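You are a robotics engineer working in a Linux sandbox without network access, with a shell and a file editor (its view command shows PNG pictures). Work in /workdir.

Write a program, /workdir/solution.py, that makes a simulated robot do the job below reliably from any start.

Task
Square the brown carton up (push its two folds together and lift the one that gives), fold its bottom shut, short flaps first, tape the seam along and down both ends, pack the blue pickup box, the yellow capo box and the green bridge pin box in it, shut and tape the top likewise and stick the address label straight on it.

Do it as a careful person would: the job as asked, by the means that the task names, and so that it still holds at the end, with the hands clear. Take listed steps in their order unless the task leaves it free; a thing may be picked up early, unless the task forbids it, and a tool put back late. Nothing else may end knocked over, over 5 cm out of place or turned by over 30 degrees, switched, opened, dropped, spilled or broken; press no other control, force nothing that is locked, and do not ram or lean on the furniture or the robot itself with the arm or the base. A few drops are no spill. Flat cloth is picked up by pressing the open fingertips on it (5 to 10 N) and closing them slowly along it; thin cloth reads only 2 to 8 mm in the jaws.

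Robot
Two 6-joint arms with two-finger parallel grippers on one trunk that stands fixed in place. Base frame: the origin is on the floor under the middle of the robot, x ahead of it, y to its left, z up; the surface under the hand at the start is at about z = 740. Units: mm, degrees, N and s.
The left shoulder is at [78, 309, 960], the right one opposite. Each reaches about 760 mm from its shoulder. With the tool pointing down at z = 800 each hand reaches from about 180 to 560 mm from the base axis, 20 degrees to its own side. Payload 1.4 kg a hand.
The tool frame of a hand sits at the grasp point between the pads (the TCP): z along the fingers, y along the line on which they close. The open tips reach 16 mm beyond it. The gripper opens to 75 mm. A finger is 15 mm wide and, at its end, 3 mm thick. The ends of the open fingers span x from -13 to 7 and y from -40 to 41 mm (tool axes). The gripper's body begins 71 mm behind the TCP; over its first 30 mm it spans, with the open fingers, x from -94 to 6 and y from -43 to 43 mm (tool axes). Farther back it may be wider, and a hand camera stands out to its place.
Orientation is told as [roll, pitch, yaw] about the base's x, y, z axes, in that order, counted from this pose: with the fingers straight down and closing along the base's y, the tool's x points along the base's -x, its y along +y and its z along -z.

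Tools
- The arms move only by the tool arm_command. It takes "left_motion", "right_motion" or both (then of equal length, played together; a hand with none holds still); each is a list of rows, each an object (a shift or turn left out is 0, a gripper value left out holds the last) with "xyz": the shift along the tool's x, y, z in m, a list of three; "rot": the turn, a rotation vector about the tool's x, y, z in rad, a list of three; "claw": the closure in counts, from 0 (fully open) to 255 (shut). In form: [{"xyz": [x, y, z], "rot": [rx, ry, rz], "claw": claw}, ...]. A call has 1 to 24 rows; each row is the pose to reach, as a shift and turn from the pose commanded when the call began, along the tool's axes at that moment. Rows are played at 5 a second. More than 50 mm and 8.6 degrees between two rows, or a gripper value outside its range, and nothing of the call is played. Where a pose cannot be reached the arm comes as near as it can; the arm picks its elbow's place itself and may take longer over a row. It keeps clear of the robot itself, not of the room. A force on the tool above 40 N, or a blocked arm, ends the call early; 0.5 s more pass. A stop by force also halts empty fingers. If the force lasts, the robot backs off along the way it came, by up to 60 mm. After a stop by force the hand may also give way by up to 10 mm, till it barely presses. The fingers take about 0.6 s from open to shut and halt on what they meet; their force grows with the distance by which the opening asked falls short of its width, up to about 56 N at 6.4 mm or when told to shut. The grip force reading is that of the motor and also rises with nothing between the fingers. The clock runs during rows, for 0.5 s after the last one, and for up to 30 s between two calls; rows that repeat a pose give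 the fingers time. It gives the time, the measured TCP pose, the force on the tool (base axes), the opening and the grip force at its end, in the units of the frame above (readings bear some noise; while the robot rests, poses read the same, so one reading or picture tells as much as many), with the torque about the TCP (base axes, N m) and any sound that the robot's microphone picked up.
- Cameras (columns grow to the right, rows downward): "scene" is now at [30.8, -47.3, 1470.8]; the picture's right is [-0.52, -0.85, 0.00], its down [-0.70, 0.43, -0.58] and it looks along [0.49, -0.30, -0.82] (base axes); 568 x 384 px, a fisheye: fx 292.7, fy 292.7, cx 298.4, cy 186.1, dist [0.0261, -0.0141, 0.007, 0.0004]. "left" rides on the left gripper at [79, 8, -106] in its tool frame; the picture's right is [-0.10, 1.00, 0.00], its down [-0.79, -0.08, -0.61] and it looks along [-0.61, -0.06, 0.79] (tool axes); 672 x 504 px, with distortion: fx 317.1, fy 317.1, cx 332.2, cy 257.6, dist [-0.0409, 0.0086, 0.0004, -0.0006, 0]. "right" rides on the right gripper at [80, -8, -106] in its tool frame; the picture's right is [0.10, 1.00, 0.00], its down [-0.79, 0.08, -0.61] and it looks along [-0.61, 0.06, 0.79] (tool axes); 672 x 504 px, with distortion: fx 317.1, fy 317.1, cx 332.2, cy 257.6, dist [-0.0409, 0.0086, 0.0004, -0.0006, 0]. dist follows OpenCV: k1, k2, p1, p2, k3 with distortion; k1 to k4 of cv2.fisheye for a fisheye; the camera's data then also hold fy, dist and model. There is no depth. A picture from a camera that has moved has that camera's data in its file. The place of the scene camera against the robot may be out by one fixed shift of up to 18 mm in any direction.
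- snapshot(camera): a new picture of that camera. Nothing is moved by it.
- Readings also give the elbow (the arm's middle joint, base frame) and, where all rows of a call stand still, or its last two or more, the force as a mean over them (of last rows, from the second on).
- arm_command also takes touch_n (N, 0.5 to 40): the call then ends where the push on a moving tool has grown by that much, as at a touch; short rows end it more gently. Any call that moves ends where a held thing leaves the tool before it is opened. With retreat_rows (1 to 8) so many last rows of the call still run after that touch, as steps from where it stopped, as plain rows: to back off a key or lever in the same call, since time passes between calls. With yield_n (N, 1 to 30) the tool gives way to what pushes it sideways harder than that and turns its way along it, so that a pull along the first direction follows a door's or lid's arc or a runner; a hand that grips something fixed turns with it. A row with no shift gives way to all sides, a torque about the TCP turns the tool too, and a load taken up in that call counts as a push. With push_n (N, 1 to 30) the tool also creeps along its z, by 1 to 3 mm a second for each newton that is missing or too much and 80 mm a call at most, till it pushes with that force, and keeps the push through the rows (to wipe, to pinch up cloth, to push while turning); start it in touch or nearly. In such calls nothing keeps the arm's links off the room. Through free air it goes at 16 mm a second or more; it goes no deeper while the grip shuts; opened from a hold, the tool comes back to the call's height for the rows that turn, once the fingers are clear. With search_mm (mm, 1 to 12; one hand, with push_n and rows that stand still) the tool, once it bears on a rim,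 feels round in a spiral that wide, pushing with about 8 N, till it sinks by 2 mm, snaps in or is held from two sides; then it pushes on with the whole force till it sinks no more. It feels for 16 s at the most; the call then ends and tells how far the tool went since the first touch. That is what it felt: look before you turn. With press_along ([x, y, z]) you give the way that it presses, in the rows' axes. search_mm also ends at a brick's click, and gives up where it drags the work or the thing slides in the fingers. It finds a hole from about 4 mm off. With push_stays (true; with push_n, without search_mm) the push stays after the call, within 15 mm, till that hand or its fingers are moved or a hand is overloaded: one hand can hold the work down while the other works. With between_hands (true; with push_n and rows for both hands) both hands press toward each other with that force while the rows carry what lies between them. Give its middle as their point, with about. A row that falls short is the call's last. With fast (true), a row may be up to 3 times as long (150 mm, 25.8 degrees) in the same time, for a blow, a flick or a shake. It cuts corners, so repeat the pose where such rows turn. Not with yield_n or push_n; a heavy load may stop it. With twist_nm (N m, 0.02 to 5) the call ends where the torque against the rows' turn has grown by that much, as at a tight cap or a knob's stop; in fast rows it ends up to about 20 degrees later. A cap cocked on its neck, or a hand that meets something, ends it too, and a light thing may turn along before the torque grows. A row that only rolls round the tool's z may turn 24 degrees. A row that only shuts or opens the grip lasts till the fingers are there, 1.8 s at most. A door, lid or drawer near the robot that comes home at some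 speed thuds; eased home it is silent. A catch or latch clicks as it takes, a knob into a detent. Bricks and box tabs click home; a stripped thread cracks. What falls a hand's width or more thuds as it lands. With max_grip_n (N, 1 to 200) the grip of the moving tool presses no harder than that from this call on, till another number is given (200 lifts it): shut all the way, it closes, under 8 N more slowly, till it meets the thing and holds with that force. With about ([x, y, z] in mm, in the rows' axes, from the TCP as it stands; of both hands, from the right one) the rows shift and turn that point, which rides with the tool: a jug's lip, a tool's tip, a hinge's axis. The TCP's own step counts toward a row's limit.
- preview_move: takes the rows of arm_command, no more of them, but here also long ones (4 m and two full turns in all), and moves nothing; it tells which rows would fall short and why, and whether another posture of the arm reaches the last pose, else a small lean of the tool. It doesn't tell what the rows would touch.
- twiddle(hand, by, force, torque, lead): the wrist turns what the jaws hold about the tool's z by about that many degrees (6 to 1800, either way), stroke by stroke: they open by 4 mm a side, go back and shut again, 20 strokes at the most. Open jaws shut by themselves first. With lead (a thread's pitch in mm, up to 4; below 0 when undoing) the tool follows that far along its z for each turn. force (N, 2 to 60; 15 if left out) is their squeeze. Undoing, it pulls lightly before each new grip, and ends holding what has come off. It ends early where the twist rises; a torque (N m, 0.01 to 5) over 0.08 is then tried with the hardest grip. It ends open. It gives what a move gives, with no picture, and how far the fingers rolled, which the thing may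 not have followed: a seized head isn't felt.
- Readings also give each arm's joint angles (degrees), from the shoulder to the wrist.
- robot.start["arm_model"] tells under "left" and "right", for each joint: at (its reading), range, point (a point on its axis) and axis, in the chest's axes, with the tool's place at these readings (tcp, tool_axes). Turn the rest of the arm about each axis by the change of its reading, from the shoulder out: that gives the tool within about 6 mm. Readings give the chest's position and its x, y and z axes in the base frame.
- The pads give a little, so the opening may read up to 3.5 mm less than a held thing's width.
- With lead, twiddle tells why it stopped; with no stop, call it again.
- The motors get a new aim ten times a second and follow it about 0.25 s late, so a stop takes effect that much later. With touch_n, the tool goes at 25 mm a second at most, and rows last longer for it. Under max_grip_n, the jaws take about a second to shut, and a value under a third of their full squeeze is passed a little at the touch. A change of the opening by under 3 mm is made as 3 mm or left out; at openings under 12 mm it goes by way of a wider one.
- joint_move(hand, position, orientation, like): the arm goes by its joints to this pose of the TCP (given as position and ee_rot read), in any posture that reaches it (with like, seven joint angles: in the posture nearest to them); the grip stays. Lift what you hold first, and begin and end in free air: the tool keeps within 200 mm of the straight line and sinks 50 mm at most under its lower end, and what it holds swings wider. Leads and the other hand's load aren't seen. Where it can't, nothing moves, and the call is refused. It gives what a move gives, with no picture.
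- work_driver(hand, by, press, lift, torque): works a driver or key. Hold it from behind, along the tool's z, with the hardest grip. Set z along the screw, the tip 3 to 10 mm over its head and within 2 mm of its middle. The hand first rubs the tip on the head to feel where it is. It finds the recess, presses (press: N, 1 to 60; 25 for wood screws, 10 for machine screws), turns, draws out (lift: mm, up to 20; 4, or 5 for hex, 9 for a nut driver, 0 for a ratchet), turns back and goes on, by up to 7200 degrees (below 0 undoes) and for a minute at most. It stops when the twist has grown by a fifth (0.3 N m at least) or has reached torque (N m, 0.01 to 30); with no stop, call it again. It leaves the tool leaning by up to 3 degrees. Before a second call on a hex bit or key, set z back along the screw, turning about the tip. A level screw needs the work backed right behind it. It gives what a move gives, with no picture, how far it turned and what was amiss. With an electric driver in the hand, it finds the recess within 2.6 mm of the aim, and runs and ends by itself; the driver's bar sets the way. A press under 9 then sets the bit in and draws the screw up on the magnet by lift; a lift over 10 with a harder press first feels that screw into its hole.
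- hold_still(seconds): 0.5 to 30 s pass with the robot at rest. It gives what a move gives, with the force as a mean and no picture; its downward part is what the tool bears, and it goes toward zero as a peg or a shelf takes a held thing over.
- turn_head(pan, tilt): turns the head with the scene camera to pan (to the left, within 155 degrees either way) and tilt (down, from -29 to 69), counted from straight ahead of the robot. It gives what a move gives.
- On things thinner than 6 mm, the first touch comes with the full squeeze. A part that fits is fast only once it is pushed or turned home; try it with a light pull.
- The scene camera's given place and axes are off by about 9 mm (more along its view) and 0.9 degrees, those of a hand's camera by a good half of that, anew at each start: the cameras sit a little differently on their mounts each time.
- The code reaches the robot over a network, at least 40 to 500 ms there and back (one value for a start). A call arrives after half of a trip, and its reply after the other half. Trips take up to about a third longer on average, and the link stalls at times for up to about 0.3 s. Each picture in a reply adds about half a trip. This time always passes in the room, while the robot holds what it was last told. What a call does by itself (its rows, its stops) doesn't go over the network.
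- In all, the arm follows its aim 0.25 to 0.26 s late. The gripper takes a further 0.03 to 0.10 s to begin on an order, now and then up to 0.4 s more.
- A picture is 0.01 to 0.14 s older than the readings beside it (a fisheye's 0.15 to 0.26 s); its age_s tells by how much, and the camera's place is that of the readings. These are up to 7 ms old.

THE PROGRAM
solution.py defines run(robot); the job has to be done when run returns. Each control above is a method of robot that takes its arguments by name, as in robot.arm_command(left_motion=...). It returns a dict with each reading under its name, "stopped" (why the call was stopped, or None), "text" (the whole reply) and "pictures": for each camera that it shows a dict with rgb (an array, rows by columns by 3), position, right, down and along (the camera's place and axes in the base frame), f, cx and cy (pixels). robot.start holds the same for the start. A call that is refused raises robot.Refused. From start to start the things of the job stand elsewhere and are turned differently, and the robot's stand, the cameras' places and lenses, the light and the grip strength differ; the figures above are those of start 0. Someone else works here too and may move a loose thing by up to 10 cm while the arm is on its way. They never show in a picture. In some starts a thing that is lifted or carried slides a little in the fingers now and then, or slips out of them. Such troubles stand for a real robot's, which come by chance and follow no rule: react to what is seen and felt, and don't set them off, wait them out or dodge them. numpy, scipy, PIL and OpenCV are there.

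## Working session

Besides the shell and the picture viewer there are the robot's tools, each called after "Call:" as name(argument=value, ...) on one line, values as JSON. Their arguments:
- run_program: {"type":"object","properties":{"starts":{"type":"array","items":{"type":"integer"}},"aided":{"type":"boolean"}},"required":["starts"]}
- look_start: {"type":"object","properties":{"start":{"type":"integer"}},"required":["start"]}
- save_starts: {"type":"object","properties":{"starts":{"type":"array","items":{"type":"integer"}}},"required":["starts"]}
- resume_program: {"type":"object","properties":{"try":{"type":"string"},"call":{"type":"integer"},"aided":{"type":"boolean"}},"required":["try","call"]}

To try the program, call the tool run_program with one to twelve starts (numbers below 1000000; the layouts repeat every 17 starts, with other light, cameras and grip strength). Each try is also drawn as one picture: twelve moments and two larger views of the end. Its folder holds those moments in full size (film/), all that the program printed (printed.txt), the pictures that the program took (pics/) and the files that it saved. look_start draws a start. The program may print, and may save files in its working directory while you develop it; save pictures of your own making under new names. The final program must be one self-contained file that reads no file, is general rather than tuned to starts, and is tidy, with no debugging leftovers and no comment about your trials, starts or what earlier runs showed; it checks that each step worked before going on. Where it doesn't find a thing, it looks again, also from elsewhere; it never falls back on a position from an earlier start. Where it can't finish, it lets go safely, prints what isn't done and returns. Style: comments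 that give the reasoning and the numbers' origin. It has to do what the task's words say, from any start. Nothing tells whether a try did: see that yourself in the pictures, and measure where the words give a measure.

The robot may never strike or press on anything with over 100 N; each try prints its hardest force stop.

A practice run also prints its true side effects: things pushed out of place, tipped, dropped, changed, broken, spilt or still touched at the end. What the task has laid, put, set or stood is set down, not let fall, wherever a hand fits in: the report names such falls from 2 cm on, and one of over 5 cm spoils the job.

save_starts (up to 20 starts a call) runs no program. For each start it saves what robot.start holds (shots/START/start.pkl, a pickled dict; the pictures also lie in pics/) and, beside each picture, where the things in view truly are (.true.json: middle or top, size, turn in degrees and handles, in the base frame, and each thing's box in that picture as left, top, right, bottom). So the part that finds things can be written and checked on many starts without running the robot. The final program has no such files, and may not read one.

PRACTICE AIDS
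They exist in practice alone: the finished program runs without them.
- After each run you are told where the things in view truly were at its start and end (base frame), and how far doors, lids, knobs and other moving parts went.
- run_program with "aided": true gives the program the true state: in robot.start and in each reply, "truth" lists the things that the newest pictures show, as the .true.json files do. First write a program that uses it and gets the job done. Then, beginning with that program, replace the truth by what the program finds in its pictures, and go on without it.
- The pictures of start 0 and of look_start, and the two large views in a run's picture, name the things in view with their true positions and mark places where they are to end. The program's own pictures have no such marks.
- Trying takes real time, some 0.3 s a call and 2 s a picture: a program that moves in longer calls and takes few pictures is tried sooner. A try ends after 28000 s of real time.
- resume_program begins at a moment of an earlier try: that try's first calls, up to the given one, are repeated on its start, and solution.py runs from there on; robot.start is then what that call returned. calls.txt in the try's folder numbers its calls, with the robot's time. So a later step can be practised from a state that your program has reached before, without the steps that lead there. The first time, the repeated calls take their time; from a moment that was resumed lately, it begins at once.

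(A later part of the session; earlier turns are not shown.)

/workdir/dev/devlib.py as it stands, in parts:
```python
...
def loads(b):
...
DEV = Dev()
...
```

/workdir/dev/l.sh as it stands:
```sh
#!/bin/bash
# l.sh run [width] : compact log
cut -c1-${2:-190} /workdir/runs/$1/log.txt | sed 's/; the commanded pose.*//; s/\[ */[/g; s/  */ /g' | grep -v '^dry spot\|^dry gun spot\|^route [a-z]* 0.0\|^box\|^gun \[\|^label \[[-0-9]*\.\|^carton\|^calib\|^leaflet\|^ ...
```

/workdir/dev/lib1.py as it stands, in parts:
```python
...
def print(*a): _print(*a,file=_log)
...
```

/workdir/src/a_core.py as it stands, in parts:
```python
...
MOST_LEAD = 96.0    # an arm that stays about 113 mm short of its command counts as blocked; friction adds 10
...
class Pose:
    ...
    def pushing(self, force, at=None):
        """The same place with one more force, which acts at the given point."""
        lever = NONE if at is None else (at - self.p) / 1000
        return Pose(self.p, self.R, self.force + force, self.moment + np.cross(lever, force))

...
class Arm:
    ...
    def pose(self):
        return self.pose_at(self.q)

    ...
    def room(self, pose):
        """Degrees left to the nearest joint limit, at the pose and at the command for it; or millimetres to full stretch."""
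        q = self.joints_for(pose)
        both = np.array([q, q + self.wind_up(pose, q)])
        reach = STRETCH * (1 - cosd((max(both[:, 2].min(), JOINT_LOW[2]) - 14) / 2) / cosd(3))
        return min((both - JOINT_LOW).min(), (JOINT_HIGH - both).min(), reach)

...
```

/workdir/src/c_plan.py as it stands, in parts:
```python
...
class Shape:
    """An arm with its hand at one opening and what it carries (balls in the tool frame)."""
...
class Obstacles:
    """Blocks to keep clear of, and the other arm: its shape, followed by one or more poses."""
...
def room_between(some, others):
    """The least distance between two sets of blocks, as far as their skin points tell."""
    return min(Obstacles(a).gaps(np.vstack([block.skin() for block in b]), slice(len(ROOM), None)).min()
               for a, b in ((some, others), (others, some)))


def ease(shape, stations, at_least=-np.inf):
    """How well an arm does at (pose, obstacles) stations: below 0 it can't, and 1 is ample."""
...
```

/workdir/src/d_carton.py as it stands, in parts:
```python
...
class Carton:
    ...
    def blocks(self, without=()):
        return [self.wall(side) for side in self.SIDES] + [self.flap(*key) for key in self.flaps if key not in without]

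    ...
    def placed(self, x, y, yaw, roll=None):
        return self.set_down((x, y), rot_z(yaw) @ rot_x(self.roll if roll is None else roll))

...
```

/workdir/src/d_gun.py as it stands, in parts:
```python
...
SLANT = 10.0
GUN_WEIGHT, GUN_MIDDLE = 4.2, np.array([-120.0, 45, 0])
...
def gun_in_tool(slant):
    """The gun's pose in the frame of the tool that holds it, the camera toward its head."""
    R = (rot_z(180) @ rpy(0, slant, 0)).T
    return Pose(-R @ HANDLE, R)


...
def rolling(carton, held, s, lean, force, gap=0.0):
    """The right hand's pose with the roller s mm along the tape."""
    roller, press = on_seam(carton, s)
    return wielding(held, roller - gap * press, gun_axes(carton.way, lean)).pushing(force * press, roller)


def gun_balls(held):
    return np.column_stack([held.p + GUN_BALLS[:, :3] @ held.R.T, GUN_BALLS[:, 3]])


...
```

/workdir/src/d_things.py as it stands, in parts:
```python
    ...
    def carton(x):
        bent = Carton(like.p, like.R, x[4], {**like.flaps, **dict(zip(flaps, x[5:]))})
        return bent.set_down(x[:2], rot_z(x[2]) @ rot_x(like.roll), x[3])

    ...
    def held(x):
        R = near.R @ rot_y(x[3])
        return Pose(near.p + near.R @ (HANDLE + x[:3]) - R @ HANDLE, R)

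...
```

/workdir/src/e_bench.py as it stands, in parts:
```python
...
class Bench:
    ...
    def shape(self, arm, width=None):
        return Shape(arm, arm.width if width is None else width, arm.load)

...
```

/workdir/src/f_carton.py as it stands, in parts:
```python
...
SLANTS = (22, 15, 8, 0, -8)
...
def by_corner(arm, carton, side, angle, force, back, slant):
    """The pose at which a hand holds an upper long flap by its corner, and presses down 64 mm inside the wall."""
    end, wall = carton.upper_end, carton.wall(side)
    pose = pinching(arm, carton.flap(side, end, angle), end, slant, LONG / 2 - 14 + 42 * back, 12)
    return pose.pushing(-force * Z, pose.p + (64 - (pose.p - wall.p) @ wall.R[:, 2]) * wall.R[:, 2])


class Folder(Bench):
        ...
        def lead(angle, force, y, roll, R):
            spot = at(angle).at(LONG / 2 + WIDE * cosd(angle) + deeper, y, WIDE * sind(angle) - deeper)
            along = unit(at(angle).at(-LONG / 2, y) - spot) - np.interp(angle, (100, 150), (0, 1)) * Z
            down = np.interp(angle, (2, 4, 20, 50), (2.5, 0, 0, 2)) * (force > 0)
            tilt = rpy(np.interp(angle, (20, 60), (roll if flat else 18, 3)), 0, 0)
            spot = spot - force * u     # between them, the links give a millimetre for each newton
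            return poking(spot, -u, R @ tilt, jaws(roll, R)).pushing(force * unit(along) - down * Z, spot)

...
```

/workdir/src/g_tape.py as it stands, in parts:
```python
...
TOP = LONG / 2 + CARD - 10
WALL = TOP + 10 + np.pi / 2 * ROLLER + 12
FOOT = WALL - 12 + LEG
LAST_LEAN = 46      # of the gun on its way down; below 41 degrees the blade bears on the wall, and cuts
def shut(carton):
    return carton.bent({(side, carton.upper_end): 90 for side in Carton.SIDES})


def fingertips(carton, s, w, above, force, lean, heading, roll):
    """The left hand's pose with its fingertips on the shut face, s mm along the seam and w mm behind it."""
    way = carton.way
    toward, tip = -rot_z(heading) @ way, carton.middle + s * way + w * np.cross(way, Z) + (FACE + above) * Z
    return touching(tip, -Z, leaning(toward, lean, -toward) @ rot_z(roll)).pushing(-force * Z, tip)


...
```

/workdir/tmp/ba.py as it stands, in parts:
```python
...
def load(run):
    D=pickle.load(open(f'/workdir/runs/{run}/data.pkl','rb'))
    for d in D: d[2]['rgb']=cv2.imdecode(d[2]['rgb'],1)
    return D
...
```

```bash
cd /workdir && for r in 104_start43 106_start77 105_start60 118_start144 118_start145; do grep -H 'choose hold the flaps shut' runs/$r/log.txt | cut -c1-200; m=$(grep ' shut l' runs/$r/log.txt | awk '{print $1}' | head -1);  awk -v m=$m '$1>=m-4 && $1<=m' runs/$r/trace.txt | cut -c1-215; done; cat tmp/brc.py; cat tmp/g1.py; sed -n 1,40p src/d_gun.py
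```

```text
runs/104_start43/log.txt:choose hold the flaps shut 1.0 46 
runs/104_start43/log.txt:choose hold the flaps shut 1.0 46 
331 l tip [351 -227 968] err [3 -2 3] 0d want [0 0 0] F [0 -1 0] read [2 -4 2] w75 lag4 |
332 l tip [351 -227 951] err [2 0 -3] 0d want [0 -1 -5] F [0 0 -4] read [1 -2 4] w62 lag37 |
333 l tip [351 -227 939] err [2 -1 -2] 0d want [0 -1 -8] F [0 0 -7] read [-1 0 7] w44 lag66 |
334 l tip [351 -227 929] err [0 2 -6] 1d want [1 -2 -12] F [0 -1 -10] read [-1 1 13] w27 lag92 |
335 l tip [351 -227 926] err [0 2 -4] 1d want [1 -2 -14] F [0 -1 -10] read [-2 2 13] w18 lag95 |
runs/106_start77/log.txt:choose hold the flaps shut 1.0 46 
runs/106_start77/log.txt:choose hold the flaps shut 1.0 34 
312 l tip [355 -233 968] err [0 -2 2] 1d want [0 0 0] F [0 0 0] read [2 -2 2] w75 lag3 |
313 l tip [355 -233 951] err [0 0 0] 0d want [0 -1 -5] F [0 0 -5] read [0 -2 6] w62 lag41 |
314 l tip [355 -233 939] err [-1 1 1] 1d want [0 -1 -8] F [1 -2 -8] read [0 0 8] w44 lag68 |
315 l tip [355 -233 929] err [-4 3 -3] 1d want [1 -2 -12] F [1 -2 -10] read [1 1 8] w28 lag91 |
316 l tip [355 -233 926] err [-4 2 -4] 1d want [1 -2 -14] F [1 -2 -10] read [-1 2 13] w18 lag93 |
runs/105_start60/log.txt:choose hold the flaps shut 1.0 46 
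328 l tip [355 -231 968] err [1 -1 2] 1d want [0 0 0] F [0 0 0] read [1 -2 1] w75 lag4 |
329 l tip [355 -231 951] err [0 0 -3] 1d want [0 -1 -5] F [0 0 -5] read [0 0 3] w62 lag37 |
330 l tip [355 -231 939] err [0 1 -2] 0d want [0 -1 -8] F [0 -1 -8] read [1 -1 8] w44 lag65 |
331 l tip [355 -231 929] err [-2 3 -4] 1d want [1 -2 -12] F [1 -2 -11] read [1 0 9] w28 lag88 |
332 l tip [355 -231 926] err [-2 3 -4] 1d want [1 -2 -14] F [1 -2 -11] read [1 0 13] w18 lag90 |
runs/118_start144/log.txt:choose hold the flaps shut 1.0 42 
runs/118_start144/log.txt:choose hold the flaps shut 1.0 34 
356 l tip [369 -199 968] err [2 -3 2] 0d want [0 0 0] F [0 0 0] read [2 -3 0] w75 lag6 |
357 l tip [369 -199 951] err [2 -3 -1] 1d want [0 -1 -5] F [0 0 -4] read [1 -1 4] w62 lag31 |
358 l tip [369 -199 939] err [3 -2 -2] 1d want [1 -1 -8] F [0 0 -7] read [1 0 7] w44 lag53 |
359 l tip [369 -199 929] err [2 0 -7] 1d want [1 -2 -12] F [0 0 -10] read [1 -3 10] w27 lag82 |
360 l tip [369 -199 926] err [1 -2 -5] 1d want [1 -2 -14] F [0 0 -10] read [0 -1 13] w19 lag85 |
runs/118_start145/log.txt:choose hold the flaps shut 1.0 52 
runs/118_start145/log.txt:choose hold the flaps shut 1.0 52 
runs/118_start145/log.txt:choose hold the flaps shut 1.0 52 
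runs/118_start145/log.txt:choose hold the flaps shut 1.0 52 
runs/118_start145/log.txt:choose hold the flaps shut 1.0 52 
310 l tip [343 -246 970] err [1 -2 5] 1d want [0 0 0] F [0 0 -1] read [1 -2 0] w74 lag6 |
311 l tip [343 -246 953] err [-1 -2 3] 1d want [0 -1 -5] F [0 -1 -6] read [0 -1 6] w62 lag47 |
312 l tip [343 -246 941] err [-4 1 1] 1d want [0 -1 -8] F [1 -2 -9] read [-1 0 7] w44 lag78 |
313 l tip [343 -246 931] err [-4 2 -5] 1d want [0 -2 -12] F [1 -1 -10] read [0 0 9] w28 lag89 |
314 l tip [343 -246 928] err [-4 2 -3] 1d want [1 -2 -14] F [1 -2 -10] read [0 0 9] w18 lag91 |
from off import *
DEV.f=open('/dev/null','w')
for run in sys.argv[1:]:
  for d in sorted(glob.glob(f'/workdir/runs/{run}*/')):
    for c,(name,st) in sorted(pickle.load(open(d+'states.pkl','rb')).items()):
        if name.startswith('tape the'):
            j=loads(st)['job']; e,h=j.taping(j.carton,j.things(['gun'])); print(d.split('/')[-2],name[9:],I(j.carton.middle),round(yaw_of(j.carton.R)),round(e,2),h,flush=True)
# dry run from a saved step of a real run: g1.py run call [steps]
from off import *
run,call=sys.argv[1],int(sys.argv[2]); most=int(sys.argv[3]) if len(sys.argv)>3 else 3
name,st=pickle.load(open(f'/workdir/runs/{run}/states.pkl','rb'))[call]
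job=make_dry(loads(st)['job']); n=[0]; t0=time.time()
def step(j,name):
    n[0]+=1; print('==',name,j.tries[name],round(time.time()-t0),'gun',I(j.gun.p+j.gun.R@GUN_MIDDLE),round(yaw_of(j.gun.R)),{k[0]:I(b.p) for k,b in j.boxes.items()})
    if n[0]>most: raise SystemExit
DEV.step=step
note=DEV.note; DEV.note=lambda *a: None if str(a[0]).strip() in ('dry spot',) or (a[0]=='route' and a[2]==0 and not job.right.weight) or str(a[0]).startswith('  ') else note(*a)
print(job.work())


# ---------------------------------------------------------------- the tape gun
# Its axes: the origin in the middle of the roller, x from the handle toward the head, y toward the
# blade, z along the roller to the open side, which is up where it lies.

ROLLER = 12.0
ROLL, ROLL_RADIUS = np.array([-102.5, 60.3, 0]), 52.5
HANDLE = np.array([-182.0, 32, -5])
SLANT = 10.0
GUN_WEIGHT, GUN_MIDDLE = 4.2, np.array([-120.0, 45, 0])
GUN_BALLS = np.array([[*ROLL[:2] + 28 * np.array([cosd(a), sind(a)]), 0, 28] for a in range(0, 360, 45)] +
                     [[-x, 32, 0, 15] for x in (160, 190, 250, 285)] + [[-45, 22, z, 14] for z in (-16, 14)] +
                     [[0, 0, z, 9] for z in (-18, 16)])


def gun_in_tool(slant):
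    """The gun's pose in the frame of the tool that holds it, the camera toward its head."""
    R = (rot_z(180) @ rpy(0, slant, 0)).T
    return Pose(-R @ HANDLE, R)


def wielding(held, roller, R):
    """The tool's pose for a pose of the gun."""
    tool = R @ held.R.T
    return Pose(roller - tool @ held.p, tool)


def gun_axes(way, lean):
    """The gun upright on its way, the blade behind, the handle leaning ahead."""
    x, y = -sind(lean) * way - cosd(lean) * Z, -cosd(lean) * way + sind(lean) * Z
    return np.column_stack([x, y, np.cross(x, y)])


def on_seam(carton, s):
    """The roller's middle, and the way that it presses, s mm along the tape from the middle of the seam."""
    way = carton.way
    flat, arc = LONG / 2 + CARD, np.pi / 2 * ROLLER
    bend = np.sign(s) * np.clip(90 * (abs(s) - flat) / arc, 0, 90)
    out = cosd(bend) * Z + sind(bend) * way
```

```bash
cd /workdir && cat > tmp/br2.py <<'EOF'
from off import *
DEV.f=open('/dev/null','w')
st=[s for c,(n,s) in pickle.load(open('/workdir/runs/118_start145/states.pkl','rb')).items() if n=='tape the bottom'][0]
j=loads(st)['job']; held=gun_in_tool(SLANT)
for place in [(358,-306,-76),(370,-286,-73),(375,-290,-71),(370,-260,-72),(360,-265,-72),(385,-268,-68),(405,-236,-61),(420,-222,-59),(420,-200,-58),(425,-215,-50),(477,-179,-56),(480,-175,-50),(495,-179,-55)]:
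    c=shut(j.carton.placed(*place))
    gun, hand, free = Shape(j.right, 22, gun_balls(held)), Shape(j.left, 0), Obstacles([])
    way = [rolling(c, held, *step) for step in ((TOP, LAST_LEAN, 0), (WALL, LAST_LEAN, 6), (FOOT + 5, LAST_LEAN, 5), (FOOT + 5, 33, 5), (FOOT + 5, 44, 0, 8),(-FOOT, -5, 0, 50), (-FOOT, -5, 6), (-TOP, 0, 7), (TOP, 35, 7))]
    way = [pose.pushing(GUN_WEIGHT * Z, pose.p + pose.R @ (held.p + held.R @ GUN_MIDDLE)) for pose in way]
    own=ease(gun,[(p,free) for p in way])
    behind = Obstacles(c.blocks(), (Shape(j.right, 22, gun_balls(held) + [0, 0, 0, 5]), *way[:3]))
    out=[]
    for lean in (34,38,42,46,52):
        f=lambda a,F: fingertips(c,60,0,a,F,lean,0,0).pushing(-F/7*c.way)
        out.append(f'{lean}:{MOST_LEAD/j.left.lead(f(0,4))*4:.1f}N/r{min(j.left.room(f(0,14)),j.left.room(f(70,0))):.0f}')
    print(place,'own',round(own,2),*out)
    out=[]
    for s,w in itertools.product((50,68,85,95),(45,58,66)):
        best=max((ease(hand,[(fingertips(c,s,w,a,F,*h),behind) for a,F in ((0,13),(30,0))],-2),-h[0],h) for h in itertools.product((46,54,62,75),(-40,-55,-70),(0,-45,-90,-135)))
        out.append(f'{s},{w}:{best[0]:.1f}/{MOST_LEAD/j.left.lead(fingertips(c,s,w,0,4,*best[2]))*4:.0f}N')
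    print('     ',*out)
EOF
export OMP_NUM_THREADS=1 OPENBLAS_NUM_THREADS=1; time dev/py tmp/br2.py
```

```text
(358, -306, -76) own 1.0 34:19.1N/r-12 38:12.6N/r-7 42:11.6N/r-3 46:10.8N/r7 52:10.0N/r33
      50,45:-2.2/28N 50,58:-2.2/19N 50,66:-2.1/26N 68,45:-2.4/15N 68,58:-1.4/13N 68,66:-0.9/14N 85,45:-1.8/13N 85,58:-0.7/13N 85,66:-0.1/13N 95,45:-1.2/14N 95,58:-0.1/13N 95,66:0.6/13N
(370, -286, -73) own 1.0 34:14.9N/r-9 38:12.7N/r-4 42:11.8N/r2 46:11.0N/r19 52:10.1N/r42
      50,45:-2.7/19N 50,58:-2.2/22N 50,66:-1.4/13N 68,45:-2.5/13N 68,58:-1.4/13N 68,66:-0.7/13N 85,45:-1.3/14N 85,58:-0.3/14N 85,66:0.3/14N 95,45:-0.5/14N 95,58:0.4/14N 95,66:1.0/14N
(375, -290, -71) own 1.0 34:16.5N/r-10 38:12.6N/r-5 42:11.6N/r-1 46:10.9N/r15 52:10.0N/r40
      50,45:-2.2/13N 50,58:-1.1/13N 50,66:-0.4/12N 68,45:-1.2/13N 68,58:-0.1/13N 68,66:0.6/13N 85,45:-0.0/14N 85,58:0.4/14N 85,66:1.0/14N 95,45:0.6/14N 95,58:0.8/14N 95,66:1.0/14N
(370, -260, -72) own 1.0 34:14.2N/r-4 38:13.1N/r4 42:12.2N/r21 46:11.4N/r38 52:10.4N/r52
      50,45:-2.4/21N 50,58:-2.3/24N 50,66:-2.3/13N 68,45:-2.8/14N 68,58:-1.9/14N 68,66:-1.1/14N 85,45:-2.1/15N 85,58:-1.0/14N 85,66:-0.3/14N 95,45:-1.4/15N 95,58:-0.4/15N 95,66:0.2/14N
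(360, -265, -72) own 1.0 34:14.2N/r-4 38:13.1N/r5 42:12.1N/r22 46:11.4N/r39 52:10.4N/r53
      50,45:-2.1/19N 50,58:-2.1/13N 50,66:-2.1/13N 68,45:-2.1/14N 68,58:-1.3/14N 68,66:-0.6/14N 85,45:-1.5/15N 85,58:-0.4/14N 85,66:0.3/14N 95,45:-0.8/15N 95,58:0.2/15N 95,66:0.8/15N
(385, -268, -68) own 1.0 34:13.9N/r-7 38:12.8N/r-2 42:11.8N/r11 46:11.1N/r28 52:10.1N/r47
      50,45:-1.6/13N 50,58:-0.4/13N 50,66:0.1/13N 68,45:-0.7/14N 68,58:0.1/14N 68,66:1.0/14N 85,45:-0.0/14N 85,58:0.5/13N 85,66:1.0/13N 95,45:0.6/15N 95,58:0.8/15N 95,66:1.0/13N
(405, -236, -61) own 1.0 34:14.1N/r-3 38:13.0N/r9 42:12.1N/r27 46:11.3N/r42 52:10.3N/r55
      50,45:-0.3/13N 50,58:0.5/13N 50,66:0.8/14N 68,45:0.3/14N 68,58:1.0/14N 68,66:1.0/13N 85,45:1.0/14N 85,58:1.0/14N 85,66:1.0/14N 95,45:1.0/14N 95,58:1.0/14N 95,66:1.0/14N
(420, -222, -59) own 1.0 34:14.2N/r-2 38:13.1N/r12 42:12.1N/r30 46:11.3N/r44 52:10.4N/r56
      50,45:-0.5/14N 50,58:0.5/14N 50,66:0.8/14N 68,45:0.3/14N 68,58:1.0/14N 68,66:1.0/13N 85,45:1.0/14N 85,58:1.0/14N 85,66:1.0/14N 95,45:1.0/14N 95,58:1.0/14N 95,66:1.0/15N
(420, -200, -58) own 1.0 34:14.6N/r10 38:13.5N/r27 42:12.5N/r42 46:11.6N/r51 52:10.6N/r63
      50,45:-0.8/14N 50,58:0.3/14N 50,66:0.8/14N 68,45:0.2/15N 68,58:0.8/14N 68,66:1.0/14N 85,45:1.0/15N 85,58:1.0/15N 85,66:1.0/15N 95,45:1.0/15N 95,58:1.0/15N 95,66:1.0/15N
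(425, -215, -50) own 1.0 34:14.3N/r-1 38:13.1N/r14 42:12.2N/r32 46:11.4N/r45 52:10.4N/r57
      50,45:1.0/13N 50,58:1.0/13N 50,66:1.0/13N 68,45:1.0/13N 68,58:1.0/14N 68,66:1.0/14N 85,45:1.0/13N 85,58:1.0/14N 85,66:1.0/14N 95,45:1.0/16N 95,58:1.0/15N 95,66:1.0/15N
(477, -179, -56) own 1.0 34:14.2N/r-2 38:13.1N/r10 42:12.2N/r28 46:11.4N/r43 52:10.4N/r55
      50,45:-1.6/14N 50,58:-1.1/14N 50,66:-0.8/14N 68,45:-0.8/14N 68,58:-0.1/14N 68,66:0.1/13N 85,45:-0.0/15N 85,58:0.5/14N 85,66:1.0/14N 95,45:0.6/16N 95,58:0.8/16N 95,66:1.0/14N
(480, -175, -50) own 1.0 34:14.2N/r-2 38:13.1N/r13 42:12.1N/r30 46:11.3N/r44 52:10.3N/r57
      50,45:0.8/13N 50,58:1.0/13N 50,66:1.0/13N 68,45:1.0/14N 68,58:1.0/13N 68,66:1.0/14N 85,45:1.0/14N 85,58:1.0/14N 85,66:1.0/14N 95,45:1.0/14N 95,58:1.0/15N 95,66:1.0/15N
(495, -179, -55) own 1.0 34:14.0N/r-5 38:12.9N/r1 42:12.0N/r18 46:11.2N/r35 52:10.2N/r51
      50,45:-1.4/13N 50,58:-0.2/13N 50,66:-0.2/13N 68,45:-0.6/14N 68,58:0.1/14N 68,66:1.0/14N 85,45:-0.0/15N 85,58:0.5/13N 85,66:1.0/13N 95,45:0.6/15N 95,58:0.8/15N 95,66:1.0/13N
real	0m8.135s
user	0m7.881s
sys	0m0.101s
```

```bash
cd /workdir && cat > tmp/br3.py <<'EOF'
from off import *
DEV.f=open('/dev/null','w')
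st=[s for c,(n,s) in pickle.load(open('/workdir/runs/118_start145/states.pkl','rb')).items() if n=='tape the bottom'][0]
j=loads(st)['job']; held=gun_in_tool(SLANT)
gun, hand, free = Shape(j.right, 22, gun_balls(held)), Shape(j.left, 0), Obstacles([])
def lever(s,w): return 2*(110-s)+2*(75-w)
sh=j.shape(j.left,30)
for x,ys in ((357,(-320,-290,-260)),(372,(-305,-275,-245)),(395,(-280,-250,-220)),(420,(-250,-220,-190)),(450,(-225,-195,-165)),(480,(-205,-175,-145))):
  for y in ys:
    out=[]
    for yaw in ((-74,-68,-62,-56) if x<390 else (-66,-60,-55,-50)):
        c0=j.carton.placed(x,y,yaw); c=shut(c0)
        way = [rolling(c, held, *step) for step in ((TOP, LAST_LEAN, 0), (WALL, LAST_LEAN, 6), (FOOT + 5, LAST_LEAN, 5), (FOOT + 5, 33, 5), (FOOT + 5, 44, 0, 8),(-FOOT, -5, 0, 50), (-FOOT, -5, 6), (-TOP, 0, 7), (TOP, 35, 7))]
        way = [pose.pushing(GUN_WEIGHT * Z, pose.p + pose.R @ (held.p + held.R @ GUN_MIDDLE)) for pose in way]
        own=ease(gun,[(p,free) for p in way])
        behind = Obstacles(c.blocks(), (Shape(j.right, 22, gun_balls(held) + [0, 0, 0, 5]), *way[:3]))
        F=0
        for lean in (52,46,42,38,34):
            f=lambda a,F: fingertips(c,60,0,a,F,lean,0,0).pushing(-F/7*c.way)
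            if min(j.left.room(f(0,14)),j.left.room(f(70,0)))>3: F=MOST_LEAD/j.left.lead(f(0,4))*4
        L=0
        for s,w in sorted(itertools.product((50,68,85,95),(45,58,66)),key=lambda p:-lever(*p)):
            if own>-0.5 and any(ease(hand,[(fingertips(c,s,w,a,F_,*h),behind) for a,F_ in ((0,13),(30,0))],0.55)>0.55 for h in itertools.product((46,54,62,75),(-40,-55,-70),(0,-45,-90,-135))): L=lever(s,w); break
        dr=max(ease(sh,[(by_corner(j.left,c0,c0.near_side,50,0,b,sl),free) for b in (0,1)]) for sl in SLANTS)
        out.append(f'{yaw}: own{own:4.1f} {F:4.1f}N L{L:3d} dr{dr:4.1f} lf{room_between(c.blocks(),[j.leaflet]):3.0f} |')
    print(x,y,*out,flush=True)
EOF
export OMP_NUM_THREADS=1 OPENBLAS_NUM_THREADS=1; time dev/py tmp/br3.py
```

```text
357 -320 -74: own 1.0  9.7N L 68 dr 1.0 lf 21 | -68: own 1.0  9.6N L154 dr 1.0 lf 13 | -62: own 0.8  9.6N L180 dr 1.0 lf  6 | -56: own 0.5  9.7N L180 dr 1.0 lf  2 |
357 -290 -74: own 1.0 11.8N L 48 dr 1.0 lf 21 | -68: own 1.0 11.7N L138 dr 1.0 lf 13 | -62: own 1.0 11.6N L180 dr 1.0 lf  7 | -56: own 0.8 11.7N L180 dr 1.0 lf  2 |
357 -260 -74: own 1.0 13.2N L  0 dr 1.0 lf 21 | -68: own 1.0 13.1N L102 dr 1.0 lf 14 | -62: own 1.0 13.1N L180 dr 1.0 lf  7 | -56: own-1.3 13.1N L  0 dr 1.0 lf  2 |
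372 -305 -74: own 1.0 10.7N L 68 dr 1.0 lf  6 | -68: own 1.0 10.6N L154 dr 1.0 lf  0 | -62: own 1.0 10.6N L180 dr 1.0 lf  0 | -56: own 0.8 10.6N L180 dr 1.0 lf  2 |
372 -275 -74: own 1.0 12.0N L  0 dr 1.0 lf  6 | -68: own 1.0 11.8N L138 dr 1.0 lf  0 | -62: own 1.0 11.8N L180 dr 1.0 lf  1 | -56: own 1.0 11.8N L180 dr 1.0 lf  1 |
372 -245 -74: own 1.0 13.4N L  0 dr 1.0 lf  7 | -68: own 1.0 13.3N L 68 dr 1.0 lf  0 | -62: own 1.0 13.2N L180 dr 1.0 lf  1 | -56: own 0.7 13.2N L180 dr 1.0 lf  1 |
395 -280 -66: own 1.0 10.8N L138 dr 1.0 lf  0 | -60: own 1.0 10.7N L180 dr 1.0 lf  1 | -55: own 1.0 10.8N L180 dr 1.0 lf  3 | -50: own 0.7 10.8N L180 dr 1.0 lf -0 |
395 -250 -66: own 1.0 12.0N L102 dr 1.0 lf  0 | -60: own 1.0 12.9N L180 dr 1.0 lf  1 | -55: own 1.0 12.9N L180 dr 1.0 lf  3 | -50: own 1.0 12.0N L180 dr 1.0 lf -0 |
395 -220 -66: own 1.0 14.6N L  0 dr 1.0 lf -0 | -60: own 1.0 14.6N L154 dr 1.0 lf  1 | -55: own 1.0 14.5N L180 dr 1.0 lf  2 | -50: own 1.0 14.6N L180 dr 1.0 lf -1 |
420 -250 -66: own 1.0 11.8N L 68 dr 1.0 lf -1 | -60: own 1.0 11.7N L154 dr 1.0 lf -1 | -55: own 1.0 11.7N L180 dr 1.0 lf -1 | -50: own 1.0 11.7N L180 dr 1.0 lf -1 |
420 -220 -66: own 1.0 13.2N L  0 dr 1.0 lf -0 | -60: own 1.0 13.1N L118 dr 1.0 lf  0 | -55: own 1.0 13.1N L180 dr 1.0 lf  1 | -50: own 1.0 13.1N L180 dr 1.0 lf -1 |
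420 -190 -66: own 1.0 15.0N L  0 dr 1.0 lf -1 | -60: own 1.0 14.8N L 90 dr 1.0 lf  0 | -55: own 1.0 14.8N L180 dr 1.0 lf  1 | -50: own 1.0 14.8N L180 dr 1.0 lf -1 |
450 -225 -66: own 1.0 12.0N L  0 dr 1.0 lf  2 | -60: own 1.0 11.8N L138 dr 1.0 lf  3 | -55: own 1.0 11.8N L180 dr 1.0 lf  0 | -50: own 1.0 11.8N L180 dr 1.0 lf -1 |
450 -195 -66: own 1.0 13.4N L  0 dr 1.0 lf  1 | -60: own 1.0 13.2N L 64 dr 1.0 lf  3 | -55: own 1.0 13.2N L154 dr 1.0 lf  1 | -50: own 1.0 13.1N L180 dr 1.0 lf -2 |
450 -165 -66: own 1.0 15.1N L  0 dr 1.0 lf  1 | -60: own 1.0 14.9N L  0 dr 1.0 lf  0 | -55: own 1.0 14.9N L102 dr 1.0 lf  0 | -50: own 1.0 14.8N L180 dr 1.0 lf -1 |
480 -205 -66: own 1.0 12.0N L  0 dr 1.0 lf -1 | -60: own 1.0 11.8N L 68 dr 1.0 lf  0 | -55: own 1.0 11.8N L138 dr 1.0 lf  2 | -50: own 1.0 11.7N L180 dr 1.0 lf -1 |
480 -175 -66: own 1.0 13.4N L  0 dr 1.0 lf -1 | -60: own 1.0 13.2N L  0 dr 1.0 lf  0 | -55: own 1.0 13.1N L 90 dr 1.0 lf  2 | -50: own 1.0 13.1N L180 dr 1.0 lf -1 |
480 -145 -66: own 1.0 15.1N L  0 dr 1.0 lf -0 | -60: own 1.0 14.9N L  0 dr 1.0 lf -0 | -55: own 1.0 14.8N L 48 dr 1.0 lf  2 | -50: own 1.0 14.7N L154 dr 1.0 lf -1 |
real	0m11.984s
user	0m11.817s
sys	0m0.109s
```

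```bash
cd /workdir && for r in 140 146 136 142; do echo "--- $r"; dev/l.sh 118_start$r 170 | grep -B5 -A2 'TROUBLE' | cut -c1-170; done; dev/l.sh 118_start140 | grep '^tape\|^==' | head -30
```

```text
--- 140
 415 roll [104 35 7] err [-7 -3 -1] w 21.8 L [-2 2 -1] 11
 416 roll [104 46 0 5] err [1 -1 0] w 21.8 L [-2 2 -1] 11
 held [0.1 0. -0.3 -0.3] 0.79
 418 roll [104 46 2] err [4 1 0] w 21.8 L [-2 2 -2] 11
426 TEXT ['right hand out of reach, approached as far as the arm can: row 7 (row 7: the arm would meet the other arm; short by 3.0 mm and 0.0 degrees)']
426 TROUBLE an arm fell short
 held [-0. -0.1 0. 0. ] 0.77
435 TEXT ['heard: snap']
--
 605 close [399 -203 820] y-109 r180 sq86 FB90 FT-3 RB90 BB90 LB90 | err [1 -1 2] [0 0 0] sq-1 
 625 watch [388 -223 793] y-81 r90 sq88 FB90 FT-3 RB90 BB90 LB90 | err [1 1 0] [0 0 0] sq0 
== 625 pack the blue pickup box #1 (1030 s)
grasps [(0.0, 'left', (0, 0, 180)), (0.1, 'left', (-10, 0, 180))]
dry left (0, 0, 180) [328. -10. 779.]
628 TROUBLE the blue pickup box is not where it was
 642 watch [387 -223 793] y-81 r90 sq87 FB90 FT-4 RB90 BB90 LB90 | err [1 0 0] [0 0 0] sq0 
== 642 pack the blue pickup box #2 (1057 s)
--- 146
 202 astride r err [-5 1 -8] F [0 0 -2]
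 210 watch [413 -225 866] y-87 r270 sq87 FB-4 RB93 BB-5 LB91 | err [1 0 1] [0 2 0] sq-0 
== 210 fold the back bottom flap #1 (413 s)
 213 close [412 -226 865] y-87 r270 sq87 FB-4 RB93 BB-3 LB87 | err [0 -1 1] [0 2 0] sq-0 
222 STOP stopped in row 21 (left hand): the arm was blocked
222 TROUBLE stopped in row 21 (left hand): the arm was blocked
 240 watch [404 -184 865] y-90 r270 sq90 FB-4 RB87 BB46 LB90 | err [1 0 1] [0 2 0] sq-0 
== 240 place the carton to fold the front bottom flap #1 (453 s)
--- 136
seize gun 22.0 56.2
 63 watch [339 -213 749] y-73 r0 sq3 | err [-1 0 2] [0 0 0] sq1 
== 63 move the green bridge pin box #1 (180 s)
grasps [(np.float64(0.17), 'left', (-10, 0, 0)), (np.float64(0.17), 'right', (-10, 0, 0))]
choose move the green bridge pin box NONE
63 TROUBLE no way to move the green bridge pin box
 76 watch [338 -214 749] y-73 r0 sq3 | err [-1 0 2] [0 0 0] sq1 
== 76 move the green bridge pin box #2 (198 s)
grasps [(0.1, 'left', (-10, 0, 0)), (0.1, 'right', (-10, 0, 0))]
choose move the green bridge pin box NONE
76 TROUBLE no way to move the green bridge pin box
 89 watch [339 -214 749] y-73 r0 sq3 | err [-1 -1 3] [0 0 0] sq1 
== 89 square the carton up #1 (217 s)
--
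seize yellow capo box 46.8 26.0
above [-0.1 0.8 2.5]
down [-1.4 0.1 3.7]
 546 watch [411 -222 793] y-82 r90 sq88 FB90 FT-4 RB90 BB90 LB90 | err [1 0 0] [0 0 0] sq0 
== 546 pack the yellow capo box #2 (810 s)
546 TROUBLE no way to pack the yellow capo box
 559 watch [411 -221 793] y-82 r90 sq87 FB90 FT-4 RB90 BB90 LB90 | err [1 1 0] [0 0 0] sq-0 
== 559 place the carton to pack the yellow capo box #1 (827 s)
 566 close [410 -222 793] y-82 r90 sq88 FB90 FT-4 RB90 BB90 LB90 | err [0 0 1] [0 0 0] sq1 
 580 watch [448 -217 792] y-88 r90 sq88 FB90 FT-4 RB90 BB90 LB90 | err [1 0 0] [0 0 0] sq0 
== 580 pack the yellow capo box #3 (850 s)
580 TROUBLE no way to pack the yellow capo box
 593 watch [448 -216 792] y-88 r90 sq87 FB90 FT-4 RB90 BB90 LB90 | err [1 1 0] [0 0 0] sq0 
== 593 place the carton to pack the yellow capo box #2 (868 s)
--- 142
== 422 pack the blue pickup box #1 (684 s)
grasps [(0.0, 'left', (0, 0, 180)), (0.1, 'left', (-10, 0, 180))]
dry left (0, 0, 180) [328. -10. 779.]
 425 blue pickup box err [-3 -1 0]
seize blue pickup box 0.0 9.2
433 TROUBLE the left hand has no proper hold of the blue pickup box
 449 watch [414 -219 794] y-82 r90 sq88 FB90 FT-4 RB90 BB90 LB90 | err [1 1 1] [0 0 0] sq0 
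== 449 pack the blue pickup box #2 (712 s)
== 48 move the gun for the bottom #1 (149 s)
== 61 square the carton up #1 (178 s)
== 96 turn the carton from 0 to 270 degrees #1 (226 s)
== 115 turn the carton from 0 to 270 degrees #2 (253 s)
== 140 fold the right bottom flap #1 (291 s)
== 176 fold the right bottom flap #2 (355 s)
== 206 fold the left bottom flap #1 (411 s)
== 240 crease the left bottom flap #1 (469 s)
== 258 crease the right bottom flap #1 (495 s)
== 278 place the carton to fold the back bottom flap #1 (526 s)
== 296 fold the back bottom flap #1 (556 s)
== 315 fold the front bottom flap #1 (587 s)
== 339 move the gun for the bottom #2 (621 s)
== 357 tape the bottom #1 (645 s)
== 462 tape the bottom #2 (805 s)
tape [1.0, 1.0, 1.0] [True, True, True] Counter({'rip': 25, 'snap': 2})
== 564 turn the carton from 270 to 90 degrees #1 (951 s)
== 581 turn the carton from 180 to 90 degrees #1 (972 s)
== 600 turn the carton from 180 to 90 degrees #2 (994 s)
== 625 pack the blue pickup box #1 (1030 s)
== 642 pack the blue pickup box #2 (1057 s)
== 669 pack the blue pickup box #3 (1084 s)
== 699 make room #1 (1117 s)
== 712 pack the yellow capo box #1 (1140 s)
== 735 pack the yellow capo box #2 (1167 s)
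== 766 pack the green bridge pin box #1 (1203 s)
== 794 pack the green bridge pin box #2 (1243 s)
== 824 fold the right top flap #1 (1295 s)
== 861 fold the left top flap #1 (1369 s)
== 889 crease the left top flap #1 (1443 s)
```

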